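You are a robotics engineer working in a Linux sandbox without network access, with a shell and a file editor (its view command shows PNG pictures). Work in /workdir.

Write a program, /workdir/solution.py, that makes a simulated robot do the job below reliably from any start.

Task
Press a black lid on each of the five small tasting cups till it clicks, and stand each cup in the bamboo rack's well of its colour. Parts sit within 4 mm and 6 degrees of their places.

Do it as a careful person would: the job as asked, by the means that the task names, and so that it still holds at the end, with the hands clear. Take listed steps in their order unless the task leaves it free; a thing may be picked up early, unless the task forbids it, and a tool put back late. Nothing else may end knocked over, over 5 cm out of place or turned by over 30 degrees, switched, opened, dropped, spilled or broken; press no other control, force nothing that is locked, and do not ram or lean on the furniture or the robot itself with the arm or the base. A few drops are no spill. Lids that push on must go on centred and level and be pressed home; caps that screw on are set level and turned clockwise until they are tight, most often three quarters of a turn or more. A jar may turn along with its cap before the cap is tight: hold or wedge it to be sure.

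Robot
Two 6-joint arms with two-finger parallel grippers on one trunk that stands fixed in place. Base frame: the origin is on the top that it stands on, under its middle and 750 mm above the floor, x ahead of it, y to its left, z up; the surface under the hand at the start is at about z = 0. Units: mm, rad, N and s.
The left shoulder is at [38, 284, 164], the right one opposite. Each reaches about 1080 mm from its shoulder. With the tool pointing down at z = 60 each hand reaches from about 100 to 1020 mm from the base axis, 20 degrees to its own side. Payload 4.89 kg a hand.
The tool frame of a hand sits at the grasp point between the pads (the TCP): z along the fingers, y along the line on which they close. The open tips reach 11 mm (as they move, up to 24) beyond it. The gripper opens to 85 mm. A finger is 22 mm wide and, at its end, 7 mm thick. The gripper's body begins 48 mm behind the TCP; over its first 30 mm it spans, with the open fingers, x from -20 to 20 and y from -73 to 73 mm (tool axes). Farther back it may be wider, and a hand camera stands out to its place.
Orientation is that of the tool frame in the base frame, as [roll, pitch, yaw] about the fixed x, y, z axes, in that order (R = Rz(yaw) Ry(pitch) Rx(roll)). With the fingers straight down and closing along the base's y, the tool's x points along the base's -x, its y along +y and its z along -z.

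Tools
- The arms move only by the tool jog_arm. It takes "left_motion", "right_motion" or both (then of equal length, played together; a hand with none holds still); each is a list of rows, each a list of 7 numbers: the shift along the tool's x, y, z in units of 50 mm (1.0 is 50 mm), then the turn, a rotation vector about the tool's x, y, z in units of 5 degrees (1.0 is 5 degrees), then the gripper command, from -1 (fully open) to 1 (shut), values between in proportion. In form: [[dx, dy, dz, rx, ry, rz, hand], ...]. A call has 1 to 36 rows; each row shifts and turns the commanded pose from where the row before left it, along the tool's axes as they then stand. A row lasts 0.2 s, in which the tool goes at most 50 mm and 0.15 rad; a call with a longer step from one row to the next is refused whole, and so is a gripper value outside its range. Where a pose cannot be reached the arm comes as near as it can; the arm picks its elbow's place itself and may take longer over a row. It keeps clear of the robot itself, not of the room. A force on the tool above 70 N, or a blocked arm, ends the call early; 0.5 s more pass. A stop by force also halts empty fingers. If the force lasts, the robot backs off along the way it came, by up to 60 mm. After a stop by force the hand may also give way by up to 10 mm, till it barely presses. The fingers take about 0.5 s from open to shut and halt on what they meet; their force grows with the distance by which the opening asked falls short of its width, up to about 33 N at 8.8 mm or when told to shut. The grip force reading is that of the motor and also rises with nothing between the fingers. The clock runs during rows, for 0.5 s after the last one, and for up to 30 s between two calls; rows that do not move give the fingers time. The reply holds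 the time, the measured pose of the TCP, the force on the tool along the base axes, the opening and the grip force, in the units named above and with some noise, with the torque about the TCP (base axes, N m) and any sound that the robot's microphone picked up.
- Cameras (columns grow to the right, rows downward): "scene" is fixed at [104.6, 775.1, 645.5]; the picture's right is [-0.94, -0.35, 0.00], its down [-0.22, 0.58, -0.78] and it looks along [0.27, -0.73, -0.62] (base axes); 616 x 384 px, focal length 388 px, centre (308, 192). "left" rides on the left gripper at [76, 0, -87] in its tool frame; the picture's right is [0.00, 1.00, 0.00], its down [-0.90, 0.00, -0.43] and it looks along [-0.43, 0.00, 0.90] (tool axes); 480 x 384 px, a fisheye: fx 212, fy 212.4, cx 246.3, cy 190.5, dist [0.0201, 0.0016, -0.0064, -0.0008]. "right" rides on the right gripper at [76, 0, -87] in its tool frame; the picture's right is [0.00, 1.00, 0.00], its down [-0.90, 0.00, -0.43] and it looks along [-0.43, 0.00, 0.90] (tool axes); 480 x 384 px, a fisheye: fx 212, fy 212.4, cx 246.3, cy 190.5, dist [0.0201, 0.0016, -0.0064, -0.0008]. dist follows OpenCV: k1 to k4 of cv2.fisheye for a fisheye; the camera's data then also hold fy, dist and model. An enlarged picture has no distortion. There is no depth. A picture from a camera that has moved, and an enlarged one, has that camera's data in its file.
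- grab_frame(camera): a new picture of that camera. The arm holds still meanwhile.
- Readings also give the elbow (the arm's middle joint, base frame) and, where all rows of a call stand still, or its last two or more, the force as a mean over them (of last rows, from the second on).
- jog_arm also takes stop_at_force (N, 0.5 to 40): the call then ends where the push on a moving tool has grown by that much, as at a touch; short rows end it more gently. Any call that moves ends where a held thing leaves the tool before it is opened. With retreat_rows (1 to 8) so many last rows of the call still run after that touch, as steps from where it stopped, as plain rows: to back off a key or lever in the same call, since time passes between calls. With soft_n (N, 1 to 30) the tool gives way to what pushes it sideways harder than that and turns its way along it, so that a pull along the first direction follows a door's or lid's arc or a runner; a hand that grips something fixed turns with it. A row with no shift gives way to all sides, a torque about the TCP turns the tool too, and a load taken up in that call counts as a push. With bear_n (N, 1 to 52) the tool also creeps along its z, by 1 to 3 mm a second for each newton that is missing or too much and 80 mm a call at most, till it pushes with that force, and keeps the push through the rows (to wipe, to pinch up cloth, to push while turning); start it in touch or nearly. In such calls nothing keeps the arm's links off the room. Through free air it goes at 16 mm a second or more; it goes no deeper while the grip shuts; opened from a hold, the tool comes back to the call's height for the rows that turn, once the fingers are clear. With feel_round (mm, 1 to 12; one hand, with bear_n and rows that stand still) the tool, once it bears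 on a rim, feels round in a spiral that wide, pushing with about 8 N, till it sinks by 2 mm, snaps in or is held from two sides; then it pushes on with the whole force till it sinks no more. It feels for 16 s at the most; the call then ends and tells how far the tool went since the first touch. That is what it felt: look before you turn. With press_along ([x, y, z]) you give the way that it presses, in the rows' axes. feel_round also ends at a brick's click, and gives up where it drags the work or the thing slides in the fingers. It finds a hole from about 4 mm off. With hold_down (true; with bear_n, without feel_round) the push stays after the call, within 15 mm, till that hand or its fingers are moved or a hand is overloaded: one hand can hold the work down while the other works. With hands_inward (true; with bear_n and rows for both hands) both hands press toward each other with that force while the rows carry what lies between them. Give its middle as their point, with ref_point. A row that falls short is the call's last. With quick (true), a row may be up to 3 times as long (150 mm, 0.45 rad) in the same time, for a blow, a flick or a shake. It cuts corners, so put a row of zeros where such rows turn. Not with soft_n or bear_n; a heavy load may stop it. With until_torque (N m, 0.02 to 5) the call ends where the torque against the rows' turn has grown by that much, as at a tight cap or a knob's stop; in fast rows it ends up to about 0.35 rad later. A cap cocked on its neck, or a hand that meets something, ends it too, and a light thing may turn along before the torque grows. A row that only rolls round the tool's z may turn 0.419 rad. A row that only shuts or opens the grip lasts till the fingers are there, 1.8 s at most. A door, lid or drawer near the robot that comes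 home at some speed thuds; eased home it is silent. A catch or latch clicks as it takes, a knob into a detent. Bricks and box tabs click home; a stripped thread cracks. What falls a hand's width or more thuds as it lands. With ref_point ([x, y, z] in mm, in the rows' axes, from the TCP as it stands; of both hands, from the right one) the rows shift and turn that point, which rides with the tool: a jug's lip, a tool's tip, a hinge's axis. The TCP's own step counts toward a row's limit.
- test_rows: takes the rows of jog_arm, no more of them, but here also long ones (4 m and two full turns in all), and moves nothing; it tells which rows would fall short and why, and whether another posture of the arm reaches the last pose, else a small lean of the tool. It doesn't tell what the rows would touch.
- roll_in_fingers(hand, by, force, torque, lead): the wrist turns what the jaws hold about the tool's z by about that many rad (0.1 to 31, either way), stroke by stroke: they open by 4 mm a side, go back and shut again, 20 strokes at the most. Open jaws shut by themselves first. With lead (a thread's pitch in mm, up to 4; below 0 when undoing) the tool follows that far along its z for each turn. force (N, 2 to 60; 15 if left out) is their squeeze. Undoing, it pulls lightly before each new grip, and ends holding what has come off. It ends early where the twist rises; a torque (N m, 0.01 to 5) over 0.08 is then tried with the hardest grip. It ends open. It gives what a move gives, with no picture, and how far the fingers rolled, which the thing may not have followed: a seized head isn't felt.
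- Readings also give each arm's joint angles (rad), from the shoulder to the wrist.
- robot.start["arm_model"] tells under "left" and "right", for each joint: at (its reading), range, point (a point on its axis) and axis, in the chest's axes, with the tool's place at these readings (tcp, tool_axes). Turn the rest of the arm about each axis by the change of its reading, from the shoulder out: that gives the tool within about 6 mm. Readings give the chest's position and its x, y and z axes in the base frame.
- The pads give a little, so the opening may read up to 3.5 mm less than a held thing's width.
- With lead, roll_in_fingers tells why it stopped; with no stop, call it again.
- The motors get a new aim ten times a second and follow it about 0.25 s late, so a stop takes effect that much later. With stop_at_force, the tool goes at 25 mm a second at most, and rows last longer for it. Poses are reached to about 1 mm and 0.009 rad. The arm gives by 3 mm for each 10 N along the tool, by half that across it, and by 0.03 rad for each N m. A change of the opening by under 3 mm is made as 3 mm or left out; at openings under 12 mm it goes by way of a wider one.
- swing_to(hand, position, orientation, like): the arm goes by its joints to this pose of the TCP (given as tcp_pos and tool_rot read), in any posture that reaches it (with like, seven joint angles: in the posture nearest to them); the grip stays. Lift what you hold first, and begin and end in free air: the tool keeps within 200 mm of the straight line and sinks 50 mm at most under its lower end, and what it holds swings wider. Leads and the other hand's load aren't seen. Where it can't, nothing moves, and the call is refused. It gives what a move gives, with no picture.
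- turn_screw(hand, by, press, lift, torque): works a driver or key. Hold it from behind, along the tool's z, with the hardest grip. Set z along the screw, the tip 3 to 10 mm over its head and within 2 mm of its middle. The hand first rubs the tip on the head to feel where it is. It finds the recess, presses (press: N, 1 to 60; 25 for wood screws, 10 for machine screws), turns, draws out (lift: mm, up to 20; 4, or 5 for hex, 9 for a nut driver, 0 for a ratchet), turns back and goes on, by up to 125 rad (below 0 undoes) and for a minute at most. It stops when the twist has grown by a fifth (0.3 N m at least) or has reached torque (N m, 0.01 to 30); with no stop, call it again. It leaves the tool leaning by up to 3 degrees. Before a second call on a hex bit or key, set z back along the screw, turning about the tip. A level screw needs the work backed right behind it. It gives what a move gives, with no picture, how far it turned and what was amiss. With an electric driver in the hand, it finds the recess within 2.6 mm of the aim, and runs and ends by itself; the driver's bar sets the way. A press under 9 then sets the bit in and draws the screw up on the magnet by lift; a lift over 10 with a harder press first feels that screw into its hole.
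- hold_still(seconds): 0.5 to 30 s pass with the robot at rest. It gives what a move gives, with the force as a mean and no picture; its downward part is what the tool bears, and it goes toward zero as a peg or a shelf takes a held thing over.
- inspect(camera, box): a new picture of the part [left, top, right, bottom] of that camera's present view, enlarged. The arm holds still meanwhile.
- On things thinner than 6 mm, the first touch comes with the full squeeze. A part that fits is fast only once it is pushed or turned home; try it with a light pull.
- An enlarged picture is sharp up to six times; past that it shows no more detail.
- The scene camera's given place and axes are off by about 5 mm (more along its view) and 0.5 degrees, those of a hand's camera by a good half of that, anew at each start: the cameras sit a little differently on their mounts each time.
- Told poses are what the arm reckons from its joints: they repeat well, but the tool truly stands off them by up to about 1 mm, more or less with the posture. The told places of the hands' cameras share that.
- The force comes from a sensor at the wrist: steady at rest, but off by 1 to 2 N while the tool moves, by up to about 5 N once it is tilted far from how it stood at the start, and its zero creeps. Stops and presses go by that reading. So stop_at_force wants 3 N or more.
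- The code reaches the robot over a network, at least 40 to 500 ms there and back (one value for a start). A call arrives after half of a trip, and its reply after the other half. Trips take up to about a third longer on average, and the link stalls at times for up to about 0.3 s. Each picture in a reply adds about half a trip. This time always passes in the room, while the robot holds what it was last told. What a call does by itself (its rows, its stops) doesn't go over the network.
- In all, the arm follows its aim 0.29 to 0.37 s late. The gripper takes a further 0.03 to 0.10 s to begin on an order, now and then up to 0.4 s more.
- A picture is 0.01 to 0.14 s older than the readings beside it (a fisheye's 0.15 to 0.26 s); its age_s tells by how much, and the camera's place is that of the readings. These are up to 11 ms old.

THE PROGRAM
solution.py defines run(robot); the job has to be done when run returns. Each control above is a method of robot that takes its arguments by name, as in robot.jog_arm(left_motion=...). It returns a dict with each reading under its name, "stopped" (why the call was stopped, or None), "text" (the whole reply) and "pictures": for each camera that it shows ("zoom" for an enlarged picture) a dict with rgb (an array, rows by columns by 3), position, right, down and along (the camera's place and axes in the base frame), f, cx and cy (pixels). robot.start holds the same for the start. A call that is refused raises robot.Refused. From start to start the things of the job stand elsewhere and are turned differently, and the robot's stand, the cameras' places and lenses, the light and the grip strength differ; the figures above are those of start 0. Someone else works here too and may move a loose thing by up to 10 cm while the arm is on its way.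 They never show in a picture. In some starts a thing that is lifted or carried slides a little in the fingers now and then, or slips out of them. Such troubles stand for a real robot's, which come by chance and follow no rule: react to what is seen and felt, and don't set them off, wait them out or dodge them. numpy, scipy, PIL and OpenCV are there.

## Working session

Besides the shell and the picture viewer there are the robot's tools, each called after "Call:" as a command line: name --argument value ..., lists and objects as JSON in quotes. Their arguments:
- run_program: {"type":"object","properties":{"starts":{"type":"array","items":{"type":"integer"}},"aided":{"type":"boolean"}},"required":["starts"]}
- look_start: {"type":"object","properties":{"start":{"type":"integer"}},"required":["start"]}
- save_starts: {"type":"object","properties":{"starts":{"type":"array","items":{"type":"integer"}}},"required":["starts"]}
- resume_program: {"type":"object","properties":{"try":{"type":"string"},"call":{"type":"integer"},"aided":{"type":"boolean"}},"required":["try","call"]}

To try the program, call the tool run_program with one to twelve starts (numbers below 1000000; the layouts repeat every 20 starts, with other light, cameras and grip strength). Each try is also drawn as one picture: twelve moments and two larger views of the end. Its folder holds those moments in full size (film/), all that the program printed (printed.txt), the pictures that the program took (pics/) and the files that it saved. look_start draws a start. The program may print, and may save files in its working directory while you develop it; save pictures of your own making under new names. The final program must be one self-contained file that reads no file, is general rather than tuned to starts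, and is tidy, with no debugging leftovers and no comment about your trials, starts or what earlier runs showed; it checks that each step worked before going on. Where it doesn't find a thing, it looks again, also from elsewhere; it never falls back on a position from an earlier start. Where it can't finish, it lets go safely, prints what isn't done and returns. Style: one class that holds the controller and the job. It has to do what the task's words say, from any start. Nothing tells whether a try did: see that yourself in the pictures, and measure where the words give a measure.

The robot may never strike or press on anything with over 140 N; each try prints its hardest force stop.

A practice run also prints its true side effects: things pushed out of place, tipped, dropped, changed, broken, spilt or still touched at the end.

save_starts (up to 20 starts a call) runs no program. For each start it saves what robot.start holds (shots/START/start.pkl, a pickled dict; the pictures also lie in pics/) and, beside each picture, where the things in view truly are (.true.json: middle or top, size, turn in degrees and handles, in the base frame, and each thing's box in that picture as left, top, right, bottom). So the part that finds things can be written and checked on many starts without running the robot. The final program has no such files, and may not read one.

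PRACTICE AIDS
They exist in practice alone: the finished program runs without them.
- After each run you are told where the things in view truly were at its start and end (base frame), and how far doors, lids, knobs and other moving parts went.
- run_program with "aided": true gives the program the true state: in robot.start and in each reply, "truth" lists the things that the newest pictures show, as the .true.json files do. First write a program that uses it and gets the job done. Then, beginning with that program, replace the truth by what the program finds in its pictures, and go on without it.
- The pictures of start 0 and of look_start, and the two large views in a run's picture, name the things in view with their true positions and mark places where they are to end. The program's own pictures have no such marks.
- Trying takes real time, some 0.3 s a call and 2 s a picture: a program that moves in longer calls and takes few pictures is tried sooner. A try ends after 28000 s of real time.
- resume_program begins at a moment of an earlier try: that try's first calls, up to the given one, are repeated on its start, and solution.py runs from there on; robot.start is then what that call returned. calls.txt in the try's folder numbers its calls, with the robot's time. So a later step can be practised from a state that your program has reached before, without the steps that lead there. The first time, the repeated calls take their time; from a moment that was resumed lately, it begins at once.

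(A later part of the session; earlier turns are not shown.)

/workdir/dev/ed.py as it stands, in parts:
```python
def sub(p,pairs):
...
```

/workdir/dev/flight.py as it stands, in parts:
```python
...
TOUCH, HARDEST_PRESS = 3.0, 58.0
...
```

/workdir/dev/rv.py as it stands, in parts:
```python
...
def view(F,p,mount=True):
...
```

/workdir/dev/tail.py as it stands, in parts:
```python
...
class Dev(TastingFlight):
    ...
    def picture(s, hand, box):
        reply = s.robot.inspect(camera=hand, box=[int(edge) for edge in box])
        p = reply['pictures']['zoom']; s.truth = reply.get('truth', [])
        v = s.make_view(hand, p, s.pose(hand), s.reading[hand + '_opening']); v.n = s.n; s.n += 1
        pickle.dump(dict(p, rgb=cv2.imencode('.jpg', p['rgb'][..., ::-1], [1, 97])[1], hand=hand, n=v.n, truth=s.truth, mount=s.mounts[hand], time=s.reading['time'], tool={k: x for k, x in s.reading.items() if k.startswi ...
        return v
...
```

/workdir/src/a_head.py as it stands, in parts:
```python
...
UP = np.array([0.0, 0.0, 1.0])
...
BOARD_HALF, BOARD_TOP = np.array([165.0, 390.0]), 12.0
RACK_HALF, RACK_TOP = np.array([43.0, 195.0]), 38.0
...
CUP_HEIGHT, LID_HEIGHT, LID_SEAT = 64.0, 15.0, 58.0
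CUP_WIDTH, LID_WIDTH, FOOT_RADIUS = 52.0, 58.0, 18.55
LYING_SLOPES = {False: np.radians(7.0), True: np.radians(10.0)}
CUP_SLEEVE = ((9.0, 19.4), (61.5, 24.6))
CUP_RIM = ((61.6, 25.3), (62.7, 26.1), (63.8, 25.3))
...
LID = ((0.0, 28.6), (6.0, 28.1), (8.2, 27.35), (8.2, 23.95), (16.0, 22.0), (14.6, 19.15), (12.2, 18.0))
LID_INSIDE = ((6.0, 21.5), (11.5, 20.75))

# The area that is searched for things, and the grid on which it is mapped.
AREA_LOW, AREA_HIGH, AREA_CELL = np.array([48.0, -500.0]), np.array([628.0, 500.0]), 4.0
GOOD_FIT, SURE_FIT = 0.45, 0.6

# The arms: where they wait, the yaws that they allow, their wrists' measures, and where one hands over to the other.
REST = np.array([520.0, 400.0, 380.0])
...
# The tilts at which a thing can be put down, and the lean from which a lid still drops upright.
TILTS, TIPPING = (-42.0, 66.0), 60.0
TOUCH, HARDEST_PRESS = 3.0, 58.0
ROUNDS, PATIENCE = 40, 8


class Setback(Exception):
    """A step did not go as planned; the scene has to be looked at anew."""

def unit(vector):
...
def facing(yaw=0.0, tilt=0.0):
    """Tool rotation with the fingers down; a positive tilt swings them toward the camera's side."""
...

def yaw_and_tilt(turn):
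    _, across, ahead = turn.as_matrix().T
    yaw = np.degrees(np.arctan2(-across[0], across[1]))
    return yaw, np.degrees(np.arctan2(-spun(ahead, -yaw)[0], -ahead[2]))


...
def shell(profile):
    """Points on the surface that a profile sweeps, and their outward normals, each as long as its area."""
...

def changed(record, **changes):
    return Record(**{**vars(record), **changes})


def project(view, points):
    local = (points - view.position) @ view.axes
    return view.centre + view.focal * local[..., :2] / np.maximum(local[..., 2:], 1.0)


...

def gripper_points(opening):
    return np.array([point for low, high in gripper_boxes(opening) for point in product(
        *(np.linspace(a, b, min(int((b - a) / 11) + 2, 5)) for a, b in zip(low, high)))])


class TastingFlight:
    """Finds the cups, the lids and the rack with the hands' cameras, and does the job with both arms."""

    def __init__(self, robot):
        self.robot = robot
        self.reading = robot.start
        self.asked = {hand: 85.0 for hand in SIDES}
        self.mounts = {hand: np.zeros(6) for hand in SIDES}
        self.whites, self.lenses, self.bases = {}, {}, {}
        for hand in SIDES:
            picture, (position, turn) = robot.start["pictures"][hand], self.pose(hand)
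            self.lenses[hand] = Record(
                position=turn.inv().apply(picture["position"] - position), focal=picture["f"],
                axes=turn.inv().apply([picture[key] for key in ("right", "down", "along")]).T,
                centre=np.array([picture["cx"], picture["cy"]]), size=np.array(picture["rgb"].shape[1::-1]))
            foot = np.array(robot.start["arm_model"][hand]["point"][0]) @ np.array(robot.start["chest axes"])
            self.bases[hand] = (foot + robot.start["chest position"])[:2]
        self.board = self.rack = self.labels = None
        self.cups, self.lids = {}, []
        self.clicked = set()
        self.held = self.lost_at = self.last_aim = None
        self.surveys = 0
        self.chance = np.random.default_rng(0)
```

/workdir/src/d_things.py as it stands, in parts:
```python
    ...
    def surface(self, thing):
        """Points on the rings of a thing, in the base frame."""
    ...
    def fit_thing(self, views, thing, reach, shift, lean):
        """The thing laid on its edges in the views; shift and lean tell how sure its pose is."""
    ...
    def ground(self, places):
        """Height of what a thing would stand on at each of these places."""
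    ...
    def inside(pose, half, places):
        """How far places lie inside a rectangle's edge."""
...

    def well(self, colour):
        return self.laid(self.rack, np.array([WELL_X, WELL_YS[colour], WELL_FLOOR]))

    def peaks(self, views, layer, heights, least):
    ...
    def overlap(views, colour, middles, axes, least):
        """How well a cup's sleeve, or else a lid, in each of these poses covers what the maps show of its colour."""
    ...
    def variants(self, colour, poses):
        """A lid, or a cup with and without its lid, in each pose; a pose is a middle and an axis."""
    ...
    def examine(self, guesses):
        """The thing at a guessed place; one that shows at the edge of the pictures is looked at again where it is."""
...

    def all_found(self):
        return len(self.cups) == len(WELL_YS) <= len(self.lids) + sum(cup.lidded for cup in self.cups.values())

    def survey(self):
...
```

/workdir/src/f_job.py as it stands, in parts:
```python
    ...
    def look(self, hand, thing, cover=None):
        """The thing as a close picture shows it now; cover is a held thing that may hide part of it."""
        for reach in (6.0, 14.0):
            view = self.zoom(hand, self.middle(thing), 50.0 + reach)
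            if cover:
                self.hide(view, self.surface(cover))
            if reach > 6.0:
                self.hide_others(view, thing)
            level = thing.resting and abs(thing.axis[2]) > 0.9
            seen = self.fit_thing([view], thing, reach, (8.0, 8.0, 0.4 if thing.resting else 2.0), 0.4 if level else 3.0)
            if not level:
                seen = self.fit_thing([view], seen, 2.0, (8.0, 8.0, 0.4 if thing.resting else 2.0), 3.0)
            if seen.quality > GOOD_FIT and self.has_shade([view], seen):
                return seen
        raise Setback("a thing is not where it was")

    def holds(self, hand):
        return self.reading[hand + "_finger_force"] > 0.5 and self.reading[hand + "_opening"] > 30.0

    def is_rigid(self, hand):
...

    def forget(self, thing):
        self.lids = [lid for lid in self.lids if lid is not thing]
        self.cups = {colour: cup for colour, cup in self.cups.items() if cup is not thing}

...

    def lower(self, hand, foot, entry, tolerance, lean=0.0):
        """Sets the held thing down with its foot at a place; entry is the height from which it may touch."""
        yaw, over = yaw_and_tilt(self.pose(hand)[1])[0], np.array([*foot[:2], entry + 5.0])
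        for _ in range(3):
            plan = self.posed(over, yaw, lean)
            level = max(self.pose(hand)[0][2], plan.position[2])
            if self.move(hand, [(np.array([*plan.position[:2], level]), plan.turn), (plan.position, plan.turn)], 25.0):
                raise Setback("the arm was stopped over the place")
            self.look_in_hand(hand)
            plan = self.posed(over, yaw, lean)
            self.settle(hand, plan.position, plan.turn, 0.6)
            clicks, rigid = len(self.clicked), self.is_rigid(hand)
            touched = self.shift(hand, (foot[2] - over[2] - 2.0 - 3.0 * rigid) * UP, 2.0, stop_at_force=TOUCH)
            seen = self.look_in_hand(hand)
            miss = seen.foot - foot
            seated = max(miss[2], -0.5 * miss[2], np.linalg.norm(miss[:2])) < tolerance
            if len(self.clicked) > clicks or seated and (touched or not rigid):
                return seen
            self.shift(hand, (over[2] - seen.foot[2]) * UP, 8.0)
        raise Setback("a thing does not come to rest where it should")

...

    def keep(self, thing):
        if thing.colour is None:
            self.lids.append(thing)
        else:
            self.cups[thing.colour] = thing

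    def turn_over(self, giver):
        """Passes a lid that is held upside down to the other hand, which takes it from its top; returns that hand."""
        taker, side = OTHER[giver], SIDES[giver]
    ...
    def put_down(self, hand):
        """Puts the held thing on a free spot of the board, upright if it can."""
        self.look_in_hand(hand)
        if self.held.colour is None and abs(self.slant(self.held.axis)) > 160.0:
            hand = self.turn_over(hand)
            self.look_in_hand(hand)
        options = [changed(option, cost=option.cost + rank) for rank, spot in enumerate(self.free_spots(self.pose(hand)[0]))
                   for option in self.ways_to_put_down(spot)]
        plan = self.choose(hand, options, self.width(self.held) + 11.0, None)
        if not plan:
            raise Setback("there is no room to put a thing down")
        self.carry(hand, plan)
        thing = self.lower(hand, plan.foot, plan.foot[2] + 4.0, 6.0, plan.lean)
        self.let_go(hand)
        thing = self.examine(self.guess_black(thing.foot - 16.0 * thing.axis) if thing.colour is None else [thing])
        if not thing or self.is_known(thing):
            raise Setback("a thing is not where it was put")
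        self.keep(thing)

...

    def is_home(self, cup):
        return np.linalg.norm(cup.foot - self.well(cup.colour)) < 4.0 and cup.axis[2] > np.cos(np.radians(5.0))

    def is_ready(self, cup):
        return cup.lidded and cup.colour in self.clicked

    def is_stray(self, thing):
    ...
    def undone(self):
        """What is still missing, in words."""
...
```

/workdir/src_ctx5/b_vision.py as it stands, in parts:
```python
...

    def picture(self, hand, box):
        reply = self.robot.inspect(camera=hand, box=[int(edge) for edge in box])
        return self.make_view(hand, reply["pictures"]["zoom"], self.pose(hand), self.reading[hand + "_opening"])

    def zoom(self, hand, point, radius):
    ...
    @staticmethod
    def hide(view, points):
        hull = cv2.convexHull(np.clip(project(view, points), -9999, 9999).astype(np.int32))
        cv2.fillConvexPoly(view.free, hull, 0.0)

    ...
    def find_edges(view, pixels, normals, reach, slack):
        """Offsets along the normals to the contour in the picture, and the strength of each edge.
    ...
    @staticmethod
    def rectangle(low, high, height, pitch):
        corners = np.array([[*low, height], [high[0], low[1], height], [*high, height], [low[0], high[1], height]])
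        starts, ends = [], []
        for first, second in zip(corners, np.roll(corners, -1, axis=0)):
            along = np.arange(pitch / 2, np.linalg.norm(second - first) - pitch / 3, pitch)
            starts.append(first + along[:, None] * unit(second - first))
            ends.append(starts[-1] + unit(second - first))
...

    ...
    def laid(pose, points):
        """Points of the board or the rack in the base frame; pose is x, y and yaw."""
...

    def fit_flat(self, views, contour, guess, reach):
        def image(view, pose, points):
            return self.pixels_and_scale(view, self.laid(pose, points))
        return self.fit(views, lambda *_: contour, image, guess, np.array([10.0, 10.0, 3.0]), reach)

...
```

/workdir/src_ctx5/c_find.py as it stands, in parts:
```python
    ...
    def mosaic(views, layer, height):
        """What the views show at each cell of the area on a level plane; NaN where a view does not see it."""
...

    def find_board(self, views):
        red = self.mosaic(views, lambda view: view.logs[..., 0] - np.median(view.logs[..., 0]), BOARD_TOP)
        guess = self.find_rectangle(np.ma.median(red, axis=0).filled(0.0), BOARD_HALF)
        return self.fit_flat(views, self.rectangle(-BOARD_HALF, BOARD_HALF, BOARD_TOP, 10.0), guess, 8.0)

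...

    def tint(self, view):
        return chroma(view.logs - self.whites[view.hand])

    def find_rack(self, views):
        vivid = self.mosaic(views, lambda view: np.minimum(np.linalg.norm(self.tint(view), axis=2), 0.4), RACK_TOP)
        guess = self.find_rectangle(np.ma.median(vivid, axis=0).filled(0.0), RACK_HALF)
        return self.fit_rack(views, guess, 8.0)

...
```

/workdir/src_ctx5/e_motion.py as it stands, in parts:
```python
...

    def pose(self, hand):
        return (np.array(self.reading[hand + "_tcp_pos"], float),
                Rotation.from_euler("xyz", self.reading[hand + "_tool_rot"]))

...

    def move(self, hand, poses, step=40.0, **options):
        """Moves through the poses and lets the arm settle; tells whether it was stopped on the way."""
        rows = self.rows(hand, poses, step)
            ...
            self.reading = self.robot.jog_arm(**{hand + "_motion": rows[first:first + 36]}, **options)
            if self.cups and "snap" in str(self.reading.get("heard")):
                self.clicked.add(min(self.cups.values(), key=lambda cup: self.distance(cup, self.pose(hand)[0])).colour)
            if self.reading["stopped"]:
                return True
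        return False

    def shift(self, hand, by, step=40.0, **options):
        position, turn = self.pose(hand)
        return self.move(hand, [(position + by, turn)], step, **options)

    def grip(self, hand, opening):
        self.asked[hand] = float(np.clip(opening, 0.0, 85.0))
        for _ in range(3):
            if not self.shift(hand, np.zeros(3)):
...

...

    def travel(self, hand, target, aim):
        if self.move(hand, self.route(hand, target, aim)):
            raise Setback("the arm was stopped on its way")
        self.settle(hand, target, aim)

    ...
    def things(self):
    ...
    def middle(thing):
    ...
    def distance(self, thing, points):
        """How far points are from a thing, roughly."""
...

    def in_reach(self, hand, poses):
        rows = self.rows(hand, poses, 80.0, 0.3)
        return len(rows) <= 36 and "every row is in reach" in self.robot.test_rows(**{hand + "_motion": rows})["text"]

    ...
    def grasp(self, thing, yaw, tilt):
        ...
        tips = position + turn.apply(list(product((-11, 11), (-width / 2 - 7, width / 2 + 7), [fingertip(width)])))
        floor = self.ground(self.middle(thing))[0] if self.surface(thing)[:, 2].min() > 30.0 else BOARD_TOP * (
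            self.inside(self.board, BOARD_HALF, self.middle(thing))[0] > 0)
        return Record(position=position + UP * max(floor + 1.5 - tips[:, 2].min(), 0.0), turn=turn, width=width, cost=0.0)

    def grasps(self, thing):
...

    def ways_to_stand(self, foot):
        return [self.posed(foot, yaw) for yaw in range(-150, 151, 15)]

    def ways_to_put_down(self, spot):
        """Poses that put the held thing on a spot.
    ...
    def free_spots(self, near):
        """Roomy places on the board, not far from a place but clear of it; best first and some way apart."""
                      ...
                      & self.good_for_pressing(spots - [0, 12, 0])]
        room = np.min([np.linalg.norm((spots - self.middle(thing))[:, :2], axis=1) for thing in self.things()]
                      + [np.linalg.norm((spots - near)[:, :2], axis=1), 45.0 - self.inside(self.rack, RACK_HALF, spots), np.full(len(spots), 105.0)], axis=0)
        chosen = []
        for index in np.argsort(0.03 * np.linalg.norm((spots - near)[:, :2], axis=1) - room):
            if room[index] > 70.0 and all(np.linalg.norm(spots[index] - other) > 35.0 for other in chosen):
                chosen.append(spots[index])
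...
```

Call:
run_program --starts '[0,5,7,8]' --aided true

```text
start 0: the program ran to its end; ended at 968 s after 635 calls; force stops 0; side effects: none; picture: runs/027_start0/film.png
truly, at the start (base frame, mm): green tasting cup middle [235.0, -179.0, 44.0], turned 112.0 degrees; yellow tasting cup middle [523.0, -240.0, 32.0], turned 89.0 degrees; red tasting cup middle [272.0, 266.0, 44.0], turned -172.0 degrees; blue tasting cup middle [180.0, 217.0, 44.0], turned -84.0 degrees; purple tasting cup middle [289.0, 31.0, 44.0], turned -109.0 degrees; small sip lid middle [358.0, 294.0, 20.0], turned -90.0 degrees; small sip lid middle [426.0, 329.0, 20.0], turned -145.0 degrees; small sip lid middle [248.0, -290.0, 20.0], turned 177.0 degrees; small sip lid middle [361.0, -318.0, 20.0], turned 133.0 degrees; small sip lid middle [206.0, 379.0, 20.0], turned -121.0 degrees; cup lid middle [745.0, -265.0, 153.0], turned 31.0 degrees; sip flap middle [760.0, -288.0, 162.0], turned to 0.0 degrees (shut 0.0, open 184.0); sip flap middle [802.0, -110.0, 162.0], turned to 0.0 degrees (shut 0.0, open 184.0); cup lid middle [798.0, -82.0, 153.0], turned 7.0 degrees; paper cup middle [745.0, -265.0, 75.0], turned 31.0 degrees; tasting flight leaflet middle [622.0, 32.0, 133.0], turned -92.0 degrees
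truly, at the end (base frame, mm): green tasting cup middle [417.0, 176.0, 50.0], turned 112.0 degrees; yellow tasting cup middle [418.0, 100.0, 50.0], turned 163.0 degrees; red tasting cup middle [417.0, 24.0, 50.0], turned -162.0 degrees; blue tasting cup middle [416.0, -52.0, 50.0], turned -86.0 degrees; purple tasting cup middle [417.0, -128.0, 50.0], turned -69.0 degrees; small sip lid middle [417.0, 24.0, 84.0], turned -117.0 degrees; small sip lid middle [417.0, -128.0, 84.0], turned -106.0 degrees; small sip lid middle [417.0, 176.0, 84.0], turned 148.0 degrees; small sip lid middle [418.0, 100.0, 84.0], turned -153.0 degrees; small sip lid middle [416.0, -52.0, 84.0], turned 175.0 degrees; cup lid middle [763.0, 394.0, 153.0], turned 15.0 degrees; sip flap middle [771.0, 368.0, 162.0], turned to 0.0 degrees (shut 0.0, open 184.0); sip flap middle [760.0, -288.0, 162.0], turned to 0.0 degrees (shut 0.0, open 184.0); cup lid middle [745.0, -265.0, 153.0], turned 31.0 degrees; water jug middle [515.0, -610.0, 95.0], turned -90.0 degrees; paper cup middle [763.0, 394.0, 75.0], turned 15.0 degrees
truly, parts that move: sip flap turns from 0 (shut) to 184 (open) degrees: 0 at the start, 0 to 0 on the way, 0 at the end; sip flap turns from 0 (shut) to 184 (open) degrees: 0 at the start, 0 to 0 on the way, 0 at the end; sip flap turns from 0 (shut) to 184 (open) degrees: 0 at the start, 0 to 0 on the way, 0 at the end; sip flap turns from 0 (shut) to 184 (open) degrees: 0 at the start, 0 to 0 on the way, 0 at the end; sip flap turns from 0 (shut) to 184 (open) degrees: 0 at the start, 0 to 0 on the way, 0 at the end; sip flap turns from 0 (shut) to 184 (open) degrees: 0 at the start, 0 to 0 on the way, 0 at the end; sip flap turns from 0 (shut) to 184 (open) degrees: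 0 at the start, 0 to 0 on the way, 0 at the end
Looking again: the arm was stopped on its way
Looking again: the arm was stopped over the place
Looking again: the arm was stopped over the place
All five cups are lidded and in their wells.

start 5: the program ran to its end; ended at 784 s after 547 calls; force stops 0; side effects: none; picture: runs/027_start5/film.png
truly, at the start (base frame, mm): green tasting cup middle [252.0, -105.0, 44.0], turned -20.0 degrees; yellow tasting cup middle [342.0, -147.0, 44.0], turned -87.0 degrees; red tasting cup middle [233.0, 142.0, 44.0], turned 114.0 degrees; blue tasting cup middle [228.0, 3.0, 44.0], turned -121.0 degrees; purple tasting cup middle [236.0, 230.0, 44.0], turned 45.0 degrees; small sip lid middle [408.0, 244.0, 20.0], turned -90.0 degrees; small sip lid middle [514.0, 267.0, 20.0], turned 16.0 degrees; small sip lid middle [231.0, -223.0, 20.0], turned 1.0 degrees; small sip lid middle [504.0, -336.0, 20.0], turned -18.0 degrees; small sip lid middle [324.0, 98.0, 20.0], turned 138.0 degrees; cup lid middle [817.0, -267.0, 153.0], turned -12.0 degrees; sip flap middle [811.0, -294.0, 162.0], turned to 0.0 degrees (shut 0.0, open 184.0); sip flap middle [849.0, -135.0, 162.0], turned to 0.0 degrees (shut 0.0, open 184.0); cup lid middle [844.0, -108.0, 153.0], turned 9.0 degrees; sip flap middle [790.0, 378.0, 162.0], turned to 0.0 degrees (shut 0.0, open 184.0); paper cup middle [817.0, -267.0, 75.0], turned -12.0 degrees
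truly, at the end (base frame, mm): green tasting cup middle [467.0, 126.0, 50.0], turned -34.0 degrees; yellow tasting cup middle [467.0, 52.0, 50.0], turned -164.0 degrees; red tasting cup middle [467.0, -27.0, 50.0], turned 173.0 degrees; blue tasting cup middle [467.0, -101.0, 50.0], turned -75.0 degrees; purple tasting cup middle [468.0, -178.0, 50.0], turned 45.0 degrees; small sip lid middle [467.0, -27.0, 84.0], turned -31.0 degrees; small sip lid middle [467.0, 126.0, 84.0], turned -14.0 degrees; small sip lid middle [467.0, -101.0, 84.0], turned 70.0 degrees; small sip lid middle [467.0, 52.0, 84.0], turned -95.0 degrees; small sip lid middle [468.0, -178.0, 84.0], turned 78.0 degrees; sip flap middle [790.0, 378.0, 162.0], turned to 0.0 degrees (shut 0.0, open 184.0); cup lid middle [801.0, 404.0, 153.0], turned -25.0 degrees; sip flap middle [811.0, -294.0, 162.0], turned to 0.0 degrees (shut 0.0, open 184.0); water jug middle [565.0, -660.0, 95.0], turned -90.0 degrees; cup lid middle [817.0, -267.0, 153.0], turned -12.0 degrees; paper cup middle [801.0, 404.0, 75.0], turned -25.0 degrees
truly, parts that move: sip flap turns from 0 (shut) to 184 (open) degrees: 0 at the start, 0 to 0 on the way, 0 at the end; sip flap turns from 0 (shut) to 184 (open) degrees: 0 at the start, 0 to 0 on the way, 0 at the end; sip flap turns from 0 (shut) to 184 (open) degrees: 0 at the start, 0 to 0 on the way, 0 at the end; sip flap turns from 0 (shut) to 184 (open) degrees: 0 at the start, 0 to 0 on the way, 0 at the end; sip flap turns from 0 (shut) to 184 (open) degrees: 0 at the start, 0 to 0 on the way, 0 at the end
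Looking again: the arm was stopped over the place
Looking again: the arm was stopped over the place
All five cups are lidded and in their wells.

start 7: the program ran to its end; ended at 854 s after 577 calls; force stops 0; side effects: none; picture: runs/027_start7/film.png
truly, at the start (base frame, mm): green tasting cup middle [354.0, -20.0, 44.0], turned -162.0 degrees; yellow tasting cup middle [326.0, -121.0, 44.0], turned 84.0 degrees; red tasting cup middle [309.0, 98.0, 44.0], turned -101.0 degrees; blue tasting cup middle [227.0, -183.0, 44.0], turned 77.0 degrees; purple tasting cup middle [234.0, -12.0, 44.0], turned -98.0 degrees; small sip lid middle [408.0, 244.0, 20.0], turned -90.0 degrees; small sip lid middle [506.0, 321.0, 20.0], turned -127.0 degrees; small sip lid middle [363.0, -358.0, 20.0], turned -134.0 degrees; small sip lid middle [479.0, -306.0, 20.0], turned 96.0 degrees; small sip lid middle [229.0, 212.0, 20.0], turned 26.0 degrees; cup lid middle [804.0, -358.0, 153.0], turned -11.0 degrees; sip flap middle [803.0, 312.0, 162.0], turned to 0.0 degrees (shut 0.0, open 184.0); sip flap middle [799.0, -385.0, 162.0], turned to 0.0 degrees (shut 0.0, open 184.0); tasting flight leaflet middle [670.0, -61.0, 133.0], turned -91.0 degrees; cup lid middle [803.0, 339.0, 153.0], turned -1.0 degrees; bamboo tasting rack middle [458.0, -26.0, 25.0], turned -90.0 degrees
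truly, at the end (base frame, mm): green tasting cup middle [467.0, 125.0, 50.0], turned -177.0 degrees; yellow tasting cup middle [467.0, 50.0, 50.0], turned 131.0 degrees; red tasting cup middle [467.0, -27.0, 50.0], turned -176.0 degrees; blue tasting cup middle [468.0, -102.0, 50.0], turned 159.0 degrees; purple tasting cup middle [466.0, -178.0, 50.0], turned -79.0 degrees; small sip lid middle [467.0, 125.0, 84.0], turned -104.0 degrees; small sip lid middle [468.0, -102.0, 84.0], turned -45.0 degrees; small sip lid middle [466.0, -178.0, 84.0], turned -130.0 degrees; small sip lid middle [467.0, 50.0, 84.0], turned 144.0 degrees; small sip lid middle [467.0, -27.0, 84.0], turned -64.0 degrees; sip flap middle [799.0, -385.0, 162.0], turned to 0.0 degrees (shut 0.0, open 184.0); cup lid middle [804.0, -358.0, 153.0], turned -11.0 degrees; cup lid middle [803.0, 339.0, 153.0], turned -1.0 degrees; sip flap middle [803.0, 312.0, 162.0], turned to 0.0 degrees (shut 0.0, open 184.0); water jug middle [565.0, -660.0, 95.0], turned -90.0 degrees; paper cup middle [290.0, -570.0, 75.0], turned -105.0 degrees
truly, parts that move: sip flap turns from 0 (shut) to 184 (open) degrees: 0 at the start, 0 to 0 on the way, 0 at the end; sip flap turns from 0 (shut) to 184 (open) degrees: 0 at the start, 0 to 0 on the way, 0 at the end; sip flap turns from 0 (shut) to 184 (open) degrees: 0 at the start, 0 to 0 on the way, 0 at the end; sip flap turns from 0 (shut) to 184 (open) degrees: 0 at the start, 0 to 0 on the way, 0 at the end; sip flap turns from 0 (shut) to 184 (open) degrees: 0 at the start, 0 to 0 on the way, 0 at the end
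Looking again: the arm was stopped over the place
Looking again: the arm was stopped over the place
Looking again: the arm was stopped over the place
All five cups are lidded and in their wells.

start 8: the program ran to its end; ended at 1056 s after 632 calls; force stops 0; side effects: none; picture: runs/027_start8/film.png
truly, at the start (base frame, mm): green tasting cup middle [227.0, -63.0, 44.0], turned 29.0 degrees; yellow tasting cup middle [365.0, -259.0, 44.0], turned -170.0 degrees; red tasting cup middle [228.0, 63.0, 44.0], turned 82.0 degrees; blue tasting cup middle [304.0, 171.0, 44.0], turned 156.0 degrees; purple tasting cup middle [340.0, 26.0, 44.0], turned 62.0 degrees; small sip lid middle [399.0, 268.0, 20.0], turned -176.0 degrees; small sip lid middle [533.0, 314.0, 20.0], turned -164.0 degrees; small sip lid middle [299.0, -72.0, 20.0], turned 86.0 degrees; small sip lid middle [514.0, -362.0, 20.0], turned -45.0 degrees; small sip lid middle [284.0, 321.0, 20.0], turned 74.0 degrees; tasting flight leaflet middle [670.0, -5.0, 133.0], turned -91.0 degrees; sip flap middle [841.0, 231.0, 162.0], turned to 0.0 degrees (shut 0.0, open 184.0); cup lid middle [843.0, 258.0, 153.0], turned -6.0 degrees; cup lid middle [802.0, 391.0, 153.0], turned -15.0 degrees; sip flap middle [839.0, -330.0, 162.0], turned to 0.0 degrees (shut 0.0, open 184.0); cup lid middle [840.0, -302.0, 153.0], turned -2.0 degrees
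truly, at the end (base frame, mm): green tasting cup middle [467.0, 126.0, 50.0], turned -31.0 degrees; yellow tasting cup middle [466.0, 50.0, 50.0], turned -167.0 degrees; red tasting cup middle [468.0, -26.0, 50.0], turned -35.0 degrees; blue tasting cup middle [467.0, -102.0, 50.0], turned 171.0 degrees; purple tasting cup middle [467.0, -177.0, 50.0], turned -18.0 degrees; small sip lid middle [467.0, -102.0, 84.0], turned -161.0 degrees; small sip lid middle [467.0, -177.0, 84.0], turned 101.0 degrees; small sip lid middle [466.0, 50.0, 84.0], turned 148.0 degrees; small sip lid middle [467.0, 126.0, 84.0], turned -104.0 degrees; small sip lid middle [468.0, -26.0, 84.0], turned -31.0 degrees; cup lid middle [802.0, 391.0, 153.0], turned -15.0 degrees; sip flap middle [839.0, -330.0, 162.0], turned to 0.0 degrees (shut 0.0, open 184.0); water jug middle [565.0, -660.0, 95.0], turned -90.0 degrees; cup lid middle [840.0, -302.0, 153.0], turned -2.0 degrees; paper cup middle [802.0, 391.0, 75.0], turned -15.0 degrees; cup lid middle [843.0, 258.0, 153.0], turned -6.0 degrees
truly, parts that move: sip flap turns from 0 (shut) to 184 (open) degrees: 0 at the start, 0 to 0 on the way, 0 at the end; sip flap turns from 0 (shut) to 184 (open) degrees: 0 at the start, 0 to 0 on the way, 0 at the end; sip flap turns from 0 (shut) to 184 (open) degrees: 0 at the start, 0 to 0 on the way, 0 at the end; sip flap turns from 0 (shut) to 184 (open) degrees: 0 at the start, 0 to 0 on the way, 0 at the end; sip flap turns from 0 (shut) to 184 (open) degrees: 0 at the start, 0 to 0 on the way, 0 at the end
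Looking again: the arm was stopped on its way
Looking again: the arm was stopped on its way
Looking again: the arm was stopped over the place
All five cups are lidded and in their wells.
```

```bash
cd /workdir; python3 dev/sum.py 027 | grep -v "stopped over" | tr -s ' '
```

```text
027_start0 S@0 {yel [ 523 -240 32] t0} put_ <179 shift left> put_ put_ LG s22 LR s24 LY s14 LP s11 LB s24 WG WP 
 549 DROP P+ z 174.4 put_ S@555 WR 
 645 DROP R+ z 111.8 
 put_ S@652 WB 
 750 DROP B+ z 111.4 
 put_ S@757 WY WP S@887
027_start5 S@0 put_ put_ <254 shift left> put_ LB s16 LP s10 LY s10 LR s14 LG s20 WG WY 
 512 DROP Y+ z 153.5 
 put_ S@518 WR WP WB 
 701 DROP B+ z 133.4 
 put_ S@707
027_start7 S@0 put_ put_ LP s20 LR s15 LY s20 LG s15 LB s19 WG WY 
 508 DROP Y+ z 111.5 
 put_ S@514 WR WP 
 652 DROP P+ z 132.0 
 put_ S@658 WB 
 743 DROP B+ z 153.1 
 put_ S@750
027_start8 S@0 put_ put_ put_ LY s21 LB s16 LR s8 LG s15 LP s13 WB WP 
 579 DROP P+ z 175.1 put_ S@586 WG 
 677 DROP G+ z 174.7 put_ S@684 WY 
 779 DROP Y+ z 111.0 
 put_ S@787 WR WP WG S@976
```

```bash
cd /workdir/dev; cat > e1.py <<'EOF'
from ed import *
sub('src/b_vision.py',[('''        reply = self.robot.inspect(camera=hand, box=[int(edge) for edge in box])
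''','''        reply = self.robot.inspect(camera=hand, box=[int(edge) for edge in box])
        self.listen(hand, reply)
''')])
sub('src/e_motion.py',[('''            if self.cups and "snap" in str(self.reading.get("heard")):
                self.clicked.add(min(self.cups.values(), key=lambda cup: self.distance(cup, self.pose(hand)[0])).colour)
''','''            self.listen(hand, self.reading)
'''),('''    def move(self, hand, poses, step=40.0, **options):
''','''    def listen(self, hand, reply):
        """Notes the click of a lid that snaps onto the cup under a hand."""
        if self.cups and "snap" in str(reply.get("heard")):
            self.clicked.add(min(self.cups.values(), key=lambda cup: self.distance(cup, self.pose(hand)[0])).colour)

    def move(self, hand, poses, step=40.0, **options):
''')])
sub('src/f_job.py',[('tolerance, lean=0.0):','tolerance, lean=0.0, **guard):'),
('''            level = max(self.pose(hand)[0][2], plan.position[2])
            if self.move(hand, [(np.array([*plan.position[:2], level]), plan.turn), (plan.position, plan.turn)], 25.0):
''','''            level = np.array([*plan.position[:2], max(self.pose(hand)[0][2], plan.position[2])])
            if self.move(hand, [(level, plan.turn), (plan.position, plan.turn)], 25.0, **guard):
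'''),
('6.0, plan.lean)','6.0, plan.lean, stop_at_force=2.0 * TOUCH)')])
sub('dev/tail.py',[("p = reply['pictures']['zoom']; s.truth","s.listen(hand, reply); p = reply['pictures']['zoom']; s.truth")])
EOF
python3 e1.py; cd ..; python3 dev/build.py; awk 'length>120{print FILENAME":"FNR": "$0}' src/*.py; grep -n "heard\|sound" -r runs/027_start0/calls.txt | head -3; head -c 600 runs/027_start0/calls.txt
```

```text
src/b_vision.py:87:                     offsets, strength = self.find_edges(view, pixels[seen], normals[seen], whole * scale, max(play * scale, 1.6))
src/b_vision.py:100:                 return np.concatenate([np.sign(miss) * np.sqrt(weights * np.log1p(miss ** 2)), (trial - guess) / spread])
src/b_vision.py:138:         fits = [self.fit_flat(views, contour, guess + np.array([0.0, 0.0, turn]), reach) for turn in (0.0, -1.2, 1.2, -2.4, 2.4)]
src/d_things.py:38:         points = points[~((heights < np.interp(radii, *np.array(LID)[::-1].T[::-1]) - 0.3) & (radii < LID[0][1])).any(axis=1)]
src/d_things.py:130:         votes = ((unit(tints) @ unit(self.labels).T > 0.92) & (np.linalg.norm(tints, axis=1) > 0.12)[:, None]).sum(axis=0)
src/d_things.py:163:             thing.quality = np.mean([self.fit_thing([view], thing, 2.5, (2.0, 2.0, 2.0), 2.0).quality for view in views])
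src/d_things.py:176:         self.hide(rack, self.laid(self.rack, np.array(list(product(*zip(-RACK_HALF, RACK_HALF), (BOARD_TOP, RACK_TOP))))))
src/d_things.py:210:         """The places where a map shows a patch of a cup's width in all views, at one of the heights; strongest first."""
src/d_things.py:213:             chart = self.mosaic(views, lambda view: view.maps[layer], height).mean(axis=0).filled(0.0).astype(np.float32)
src/d_things.py:214:             charts.append(cv2.GaussianBlur(chart, (0, 0), 16.0 / AREA_CELL) - cv2.GaussianBlur(chart, (0, 0), 32.0 / AREA_CELL))
src/d_things.py:225:             points, normals = shell([(-7.5, 0.0), (-7.5, 14.0), (-7.5, 22.0), (-7.5, 28.6), (0.0, 27.5), (7.5, 22.0), (7.5, 13.0), (7.5, 0.0)])
src/d_things.py:256:         return self.variants(colour, [pose[1:] for pose in sorted([*poses[:2], best, reverse], key=lambda pose: -pose[0])])
src/d_things.py:262:         cup = Record(colour=0, lidded=True, foot=well if np.linalg.norm((well - ground)[:2]) < 15.0 else ground, axis=UP)
src/d_things.py:299:             trial = middles + self.chance.normal(0.0, stride, axes.shape), unit(axes + self.chance.normal(0.0, stride / 35.0, axes.shape))
src/e_motion.py:185:         return Record(position=position + UP * max(floor + 1.5 - tips[:, 2].min(), 0.0), turn=turn, width=width, cost=0.0)
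src/e_motion.py:188:         """Ways to take a thing, with the fingers closing level and square to its axis; those that can right it cost less."""
src/e_motion.py:227:         leans = (20.0, 40.0, TIPPING, 120.0, 150.0, 180.0) if lid else (90.0 - np.degrees(LYING_SLOPES[self.held.lidded]),)
src/e_motion.py:246:         return ((self.inside(self.board, BOARD_HALF, places) > 16.0) & (self.inside(self.rack, RACK_HALF, places) < -18.0)
src/e_motion.py:255:                       + [np.linalg.norm((spots - near)[:, :2], axis=1), 45.0 - self.inside(self.rack, RACK_HALF, spots), np.full(len(spots), 105.0)], axis=0)
src/f_job.py:12:             seen = self.fit_thing([view], thing, reach, (8.0, 8.0, 0.4 if thing.resting else 2.0), 0.4 if level else 3.0)
src/f_job.py:38:                 guess = changed(thing, foot=pads + twist.apply(thing.foot - pads) - slide * UP, axis=twist.apply(thing.axis))
src/f_job.py:167:         options = [changed(option, cost=option.cost + rank) for rank, spot in enumerate(self.free_spots(self.pose(hand)[0]))
src/f_job.py:290:                 lid = self.examine([Record(colour=None, lidded=False, foot=cup.foot + LID_SEAT * cup.axis, axis=cup.axis)])
src/f_job.py:355:         print("Not done: " + "; ".join(self.undone()) if self.undone() else "All five cups are lidded and in their wells.")
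1 1.4 s jog_arm
2 3.8 s jog_arm
3 5.4 s jog_arm
4 8.2 s jog_arm
5 10.3 s jog_arm
6 10.4 s inspect
7 10.7 s inspect
8 13.2 s jog_arm
9 13.3 s inspect
10 13.5 s inspect
11 16.1 s jog_arm
12 16.2 s inspect
13 16.4 s inspect
14 18.1 s jog_arm
15 21.4 s jog_arm
16 23.4 s jog_arm
17 23.5 s inspect
18 23.8 s inspect
19 26.3 s jog_arm
20 26.4 s inspect
21 26.6 s inspect
22 29.1 s jog_arm
23 29.3 s inspect
24 29.5 s inspect
25 32.3 s jog_arm
26 32.5 s inspect
27 34.6 s jog_arm
28 34.8 s inspect
29 38.5 s jog_arm
30 38.6 s inspect
31 44.7 s jog_arm
32 44.9 s inspect
33 49.4 s jog_arm
34 52.6 s jog_arm
3
```

```bash
cd /workdir/dev; cat > e1.py <<'EOF'
from ed import *
sub('src/a_head.py',[
('''CUP_WIDTH, LID_WIDTH, FOOT_RADIUS = 52.0, 58.0, 18.55
LYING_SLOPES = {False: np.radians(7.0), True: np.radians(10.0)}
''','''CUP_WIDTH, LID_WIDTH, FOOT_RADIUS = 52.0, 58.0, 18.55
'''),
('''LID_INSIDE = ((6.0, 21.5), (11.5, 20.75))
''','''LID_INSIDE = ((6.0, 21.5), (11.5, 20.75))
LID_SOLID = ((0.0, 0.0), (0.0, 14.0), (0.0, 22.0), (0.0, 28.6), (7.5, 27.5), (15.0, 22.0), (15.0, 13.0), (15.0, 0.0))

# How the axis of a lying cup rises (in radians), without and with its lid.
LYING_SLOPES = {False: np.radians(7.0), True: np.radians(10.0)}
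'''),
('''# The area that is searched for things, and the grid on which it is mapped.
AREA_LOW, AREA_HIGH, AREA_CELL = np.array([48.0, -500.0]), np.array([628.0, 500.0]), 4.0
GOOD''','''# The area that is searched for things, and the grid on which it is mapped.
AREA_LOW, AREA_HIGH, AREA_CELL = np.array([48.0, -500.0]), np.array([628.0, 500.0]), 4.0

# The share of a model's edges that a picture has to bear out.
GOOD'''),
('''TILTS, TIPPING = (-42.0, 66.0), 60.0
TOUCH, HARDEST_PRESS = 3.0, 58.0
ROUNDS''','''TILTS, TIPPING = (-42.0, 66.0), 60.0

# The force that counts as a touch, and the most with which a lid is pressed.
TOUCH, HARDEST_PRESS = 3.0, 58.0

# The most surveys in all, and the most in a row that bring nothing.
ROUNDS'''),
('''def yaw_and_tilt(turn):
''','''def yaw_and_tilt(turn):
    """The inverse of facing."""
'''),
('''def changed(record, **changes):
''','''def changed(record, **changes):
    """A copy of a record with some fields replaced."""
'''),
('''def project(view, points):
''','''def project(view, points):
    """The pixels at which a view shows points."""
'''),
('''def gripper_points(opening):
''','''def gripper_points(opening):
    """Points that fill the gripper's boxes."""
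'''),
('''    """Finds the cups, the lids and the rack with the hands' cameras, and does the job with both arms."""
''','''    """Finds the cups, the lids and the rack with the hands' cameras, and does the job with both arms.

    A thing is a record with a foot, an axis, a colour (the index of its well; None for a loose lid) and lidded."""
'''),
('''        self.chance = np.random.default_rng(0)
''','''        self.chance = np.random.default_rng(0)
''')])
sub('src/b_vision.py',[
('''    def picture(self, hand, box):
''','''    def picture(self, hand, box):
        """An enlarged part of what a hand's camera sees."""
'''),
('''    def hide(view, points):
''','''    def hide(view, points):
        """Masks the part of a view that the hull of some points covers."""
'''),
('''                    offsets, strength = self.find_edges(view, pixels[seen], normals[seen], whole * scale, max(play * scale, 1.6))
                    marks.append((view, starts[seen], pixels[seen] + offsets[:, None] * normals[seen],
                                  normals[seen], strength, max(0.35 * scale, 0.6)))
''','''                    starts, pixels, normals = starts[seen], pixels[seen], normals[seen]
                    offsets, strength = self.find_edges(view, pixels, normals, whole * scale, max(play * scale, 1.6))
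                    edge = pixels + offsets[:, None] * normals
                    marks.append((view, starts, edge, normals, strength, max(0.35 * scale, 0.6)))
'''),
('''                return np.concatenate([np.sign(miss) * np.sqrt(weights * np.log1p(miss ** 2)), (trial - guess) / spread])
''','''                return np.append(np.sign(miss) * np.sqrt(weights * np.log1p(miss ** 2)), (trial - guess) / spread)
'''),
('''    def rectangle(low, high, height, pitch):
''','''    def rectangle(low, high, height, pitch):
        """Short pieces of the sides of a level rectangle."""
'''),
('''    def fit_flat(self, views, contour, guess, reach):
''','''    def fit_flat(self, views, contour, guess, reach):
        """The pose of the board or the rack that lays its contour on the edges in the views, and how well."""
'''),
('''        fits = [self.fit_flat(views, contour, guess + np.array([0.0, 0.0, turn]), reach) for turn in (0.0, -1.2, 1.2, -2.4, 2.4)]
''','''        fits = [self.fit_flat(views, contour, guess + turn * UP, reach) for turn in (0.0, -1.2, 1.2, -2.4, 2.4)]
''')])
sub('src/c_find.py',[
('''    def find_board(self, views):
''','''    def find_board(self, views):
        """The pose of the board, which is lighter than the table, and how well it fits."""
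'''),
('''    def tint(self, view):
''','''    def tint(self, view):
        """The colours in a view, with the board taken as white."""
'''),
('''    def find_rack(self, views):
''','''    def find_rack(self, views):
        """The pose of the rack, which is more vivid than the board, and how well it fits."""
''')])
sub('src/d_things.py',[
('''        points = points[~((heights < np.interp(radii, *np.array(LID)[::-1].T[::-1]) - 0.3) & (radii < LID[0][1])).any(axis=1)]
''','''        under = (heights < np.interp(radii, *np.array(LID)[::-1].T[::-1]) - 0.3) & (radii < LID[0][1])
        points = points[~under.any(axis=1)]
'''),
('''        votes = ((unit(tints) @ unit(self.labels).T > 0.92) & (np.linalg.norm(tints, axis=1) > 0.12)[:, None]).sum(axis=0)
''','''        votes = (unit(tints[np.linalg.norm(tints, axis=1) > 0.12]) @ unit(self.labels).T > 0.92).sum(axis=0)
'''),
('''self.fit_thing([view], thing, 2.5, (2.0, 2.0, 2.0), 2.0).quality''','''self.fit_thing([view], thing, 2.5, (2.0,) * 3, 2.0).quality'''),
('''        self.hide(rack, self.laid(self.rack, np.array(list(product(*zip(-RACK_HALF, RACK_HALF), (BOARD_TOP, RACK_TOP))))))
''','''        corners = np.array(list(product(*zip(-RACK_HALF, RACK_HALF), (BOARD_TOP, RACK_TOP))))
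        self.hide(rack, self.laid(self.rack, corners))
'''),
('''"""The places where a map shows a patch of a cup's width in all views, at one of the heights; strongest first."""''',
 '''"""The places where the views agree on a patch of a cup's width, at one of the heights; strongest first."""'''),
('''            chart = self.mosaic(views, lambda view: view.maps[layer], height).mean(axis=0).filled(0.0).astype(np.float32)
            charts.append(cv2.GaussianBlur(chart, (0, 0), 16.0 / AREA_CELL) - cv2.GaussianBlur(chart, (0, 0), 32.0 / AREA_CELL))
''','''            chart = self.mosaic(views, lambda view: view.maps[layer], height).mean(axis=0).filled(0.0)
            fine, coarse = (cv2.GaussianBlur(chart.astype(np.float32), (0, 0), blur / AREA_CELL) for blur in (16, 32))
            charts.append(fine - coarse)
'''),
('''shell([(-7.5, 0.0), (-7.5, 14.0), (-7.5, 22.0), (-7.5, 28.6), (0.0, 27.5), (7.5, 22.0), (7.5, 13.0), (7.5, 0.0)])''','''shell(np.array(LID_SOLID) - [LID_HEIGHT / 2, 0.0])'''),
('''        return self.variants(colour, [pose[1:] for pose in sorted([*poses[:2], best, reverse], key=lambda pose: -pose[0])])
''','''        likeliest = sorted([*poses[:2], best, reverse], key=lambda pose: -pose[0])
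        return self.variants(colour, [pose[1:] for pose in likeliest])
'''),
('''        cup = Record(colour=0, lidded=True, foot=well if np.linalg.norm((well - ground)[:2]) < 15.0 else ground, axis=UP)
''','''        in_well = np.linalg.norm((well - ground)[:2]) < 15.0
        cup = Record(colour=0, lidded=True, foot=well if in_well else ground, axis=UP)
'''),
('''            trial = middles + self.chance.normal(0.0, stride, axes.shape), unit(axes + self.chance.normal(0.0, stride / 35.0, axes.shape))
            score = self.overlap(views, thing.colour, *trial, 0.45)
            better = score > scores
            middles[better], axes[better], scores[better] = trial[0][better], trial[1][better], score[better]
''','''            moved = middles + self.chance.normal(0.0, stride, axes.shape)
            turned = unit(axes + self.chance.normal(0.0, stride / 35.0, axes.shape))
            score = self.overlap(views, thing.colour, moved, turned, 0.45)
            better = score > scores
            middles[better], axes[better], scores[better] = moved[better], turned[better], score[better]
'''),
('''    def well(self, colour):
''','''    def well(self, colour):
        """The middle of the floor of a colour's well."""
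'''),
('''    def all_found(self):
''','''    def all_found(self):
        """Whether all cups are known, and a lid for each."""
''')])
sub('src/e_motion.py',[
('''        return Record(position=position + UP * max(floor + 1.5 - tips[:, 2].min(), 0.0), turn=turn, width=width, cost=0.0)
''','''        position[2] += max(floor + 1.5 - tips[:, 2].min(), 0.0)
        return Record(position=position, turn=turn, width=width, cost=0.0)
'''),
('''        floor = self.ground(self.middle(thing))[0] if self.surface(thing)[:, 2].min() > 30.0 else BOARD_TOP * (
            self.inside(self.board, BOARD_HALF, self.middle(thing))[0] > 0)
''','''        floor = self.ground(self.middle(thing))[0]
        if self.surface(thing)[:, 2].min() <= 30.0:
            floor = min(floor, BOARD_TOP)
'''),
('''"""Ways to take a thing, with the fingers closing level and square to its axis; those that can right it cost less."""''',
 '''"""Ways to take a thing, closing level and square to its axis; those that can right it cost less."""'''),
('''        leans = (20.0, 40.0, TIPPING, 120.0, 150.0, 180.0) if lid else (90.0 - np.degrees(LYING_SLOPES[self.held.lidded]),)
''','''        lying = 90.0 - np.degrees(LYING_SLOPES[self.held.lidded])
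        leans = (20.0, 40.0, TIPPING, 120.0, 150.0, 180.0) if lid else (lying,)
'''),
('''        return ((self.inside(self.board, BOARD_HALF, places) > 16.0) & (self.inside(self.rack, RACK_HALF, places) < -18.0)
                & (reach.min(axis=0) > 265.0) & (reach.max(axis=0) < 720.0))
''','''        on_board = self.inside(self.board, BOARD_HALF, places) > 16.0
        off_rack = self.inside(self.rack, RACK_HALF, places) < -18.0
        return on_board & off_rack & (reach.min(axis=0) > 265.0) & (reach.max(axis=0) < 720.0)
'''),
('''        room = np.min([np.linalg.norm((spots - self.middle(thing))[:, :2], axis=1) for thing in self.things()]
                      + [np.linalg.norm((spots - near)[:, :2], axis=1), 45.0 - self.inside(self.rack, RACK_HALF, spots), np.full(len(spots), 105.0)], axis=0)
        chosen = []
        for index in np.argsort(0.03 * np.linalg.norm((spots - near)[:, :2], axis=1) - room):
''','''        gaps = [np.linalg.norm((spots - place)[:, :2], axis=1) for place in (near, *map(self.middle, self.things()))]
        room = np.min([*gaps, 45.0 - self.inside(self.rack, RACK_HALF, spots)], axis=0).clip(max=105.0)
        chosen = []
        for index in np.argsort(0.03 * gaps[0] - room):
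'''),
('''    def pose(self, hand):
''','''    def pose(self, hand):
        """The position and the rotation of a hand's tool, as last read."""
'''),
('''    def shift(self, hand, by, step=40.0, **options):
''','''    def shift(self, hand, by, step=40.0, **options):
        """Moves a hand without turning it; tells whether it was stopped on the way."""
'''),
('''    def grip(self, hand, opening):
''','''    def grip(self, hand, opening):
        """Drives the fingers to an opening, and goes on where that was cut short."""
'''),
('''    def travel(self, hand, target, aim):
''','''    def travel(self, hand, target, aim):
        """Goes to a pose at a height that clears everything."""
'''),
('''    def in_reach(self, hand, poses):
''','''    def in_reach(self, hand, poses):
        """Whether the arm can go through the poses."""
'''),
('''    def ways_to_stand(self, foot):
''','''    def ways_to_stand(self, foot):
        """Poses that stand the held thing upright on a place."""
''')])
sub('src/f_job.py',[
('''            seen = self.fit_thing([view], thing, reach, (8.0, 8.0, 0.4 if thing.resting else 2.0), 0.4 if level else 3.0)
            if not level:
                seen = self.fit_thing([view], seen, 2.0, (8.0, 8.0, 0.4 if thing.resting else 2.0), 3.0)
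''','''            seen = self.fit_thing([view], thing, reach, doubt, 0.4 if level else 3.0)
            if not level:
                seen = self.fit_thing([view], seen, 2.0, doubt, 3.0)
'''),
('''            level = thing.resting and abs(thing.axis[2]) > 0.9
''',''''''),
('''        for reach in (6.0, 14.0):
''','''        level, doubt = thing.resting and abs(thing.axis[2]) > 0.9, (8.0, 8.0, 0.4 if thing.resting else 2.0)
        for reach in (6.0, 14.0):
'''),
('''                guess = changed(thing, foot=pads + twist.apply(thing.foot - pads) - slide * UP, axis=twist.apply(thing.axis))
''','''                foot = pads + twist.apply(thing.foot - pads) - slide * UP
                guess = changed(thing, foot=foot, axis=twist.apply(thing.axis))
'''),
('''        options = [changed(option, cost=option.cost + rank) for rank, spot in enumerate(self.free_spots(self.pose(hand)[0]))
                   for option in self.ways_to_put_down(spot)]
''','''        spots = self.free_spots(self.pose(hand)[0])
        options = [changed(option, cost=option.cost + rank)
                   for rank, spot in enumerate(spots) for option in self.ways_to_put_down(spot)]
'''),
('''                lid = self.examine([Record(colour=None, lidded=False, foot=cup.foot + LID_SEAT * cup.axis, axis=cup.axis)])
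''','''                lid = self.examine([changed(cup, colour=None, foot=cup.foot + LID_SEAT * cup.axis)])
'''),
('''        print("Not done: " + "; ".join(self.undone()) if self.undone() else "All five cups are lidded and in their wells.")
''','''        faults = self.undone()
        print("Not done: " + "; ".join(faults) if faults else "All five cups are lidded and in their wells.")
'''),
('''    def holds(self, hand):
''','''    def holds(self, hand):
        """Whether there is something between the fingers."""
'''),
('''    def keep(self, thing):
        if thing.colour is None:
            self.lids.append(thing)
        else:
            self.cups[thing.colour] = thing

''',''),
('''    def forget(self, thing):
''','''    def keep(self, thing):
        if thing.colour is None:
            self.lids.append(thing)
        else:
            self.cups[thing.colour] = thing

    def forget(self, thing):
'''),
('''    def is_home(self, cup):
''','''    def is_home(self, cup):
        """Whether a cup stands upright in its well."""
'''),
('''    def is_ready(self, cup):
''','''    def is_ready(self, cup):
        """Whether a cup is seen to have a lid and that was heard to click."""
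''')])
EOF
python3 e1.py; cd ..; cat dev/build.py; python3 dev/build.py; awk 'length>120{print FILENAME":"FNR": "$0}' solution.py; python3 -c "
import ast,sys,re
s=open('solution.py').read(); t=ast.parse(s)
names=[n.name for n in ast.walk(t) if isinstance(n,ast.FunctionDef)]+[x.id for n in t.body if isinstance(n,ast.Assign) for x in ast.walk(n.targets[0]) if isinstance(x,ast.Name)]
print([n for n in names if len(re.findall(r'\b'+n+r'\b',s))<2])
"; grep -n -B2 "# ------" solution.py | head -40; wc solution.py
```

```text
import glob,sys
def source():
    parts=sorted(glob.glob('/workdir/src/[a-z]_*.py'))
    txt=[open(p).read().rstrip('\n')+'\n' for p in parts]
    out=txt[0]
    if 'class TastingFlight' not in out: out+='\n\nclass TastingFlight:\n'
    for t in txt[1:]: out+='\n'+t
    return out
if __name__=='__main__':
    s=source()
    open('/workdir/dev/flight.py','w').write(s)
    for tail in sys.argv[1:]: s+='\n\n'+open(tail).read()
    open('/workdir/solution.py','w').write(s)
['__init__']
174-        self.chance = np.random.default_rng(0)
175-
176:    # ------------------------------------------------------------------ pictures
--
219-        cv2.fillConvexPoly(view.free, hull, 0.0)
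220-
221:    # ------------------------------------------------------------------ fitting models to edges
--
331-        return values[:3], values[3:], quality
332-
333:    # ------------------------------------------------------------------ finding the board and the rack
--
397-        return np.array(tints)
398-
399:    # ------------------------------------------------------------------ cups and lids in pictures
--
567-        return max(found, key=merit, default=None)
568-
569:    # ------------------------------------------------------------------ surveying the table
--
807-        return close
808-
809:    # ------------------------------------------------------------------ moving the arms
--
909-        return self.hand_for(place)
910-
911:    # ------------------------------------------------------------------ choosing poses
--
1078-        return chosen[:10]
1079-
1080:    # ------------------------------------------------------------------ handling things
--
1319-        self.keep(self.look(hand, changed(cup, foot=self.well(cup.colour), axis=UP, resting=True)))
1320-
1321:    # ------------------------------------------------------------------ the job
 1444  8882 77983 solution.py
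```

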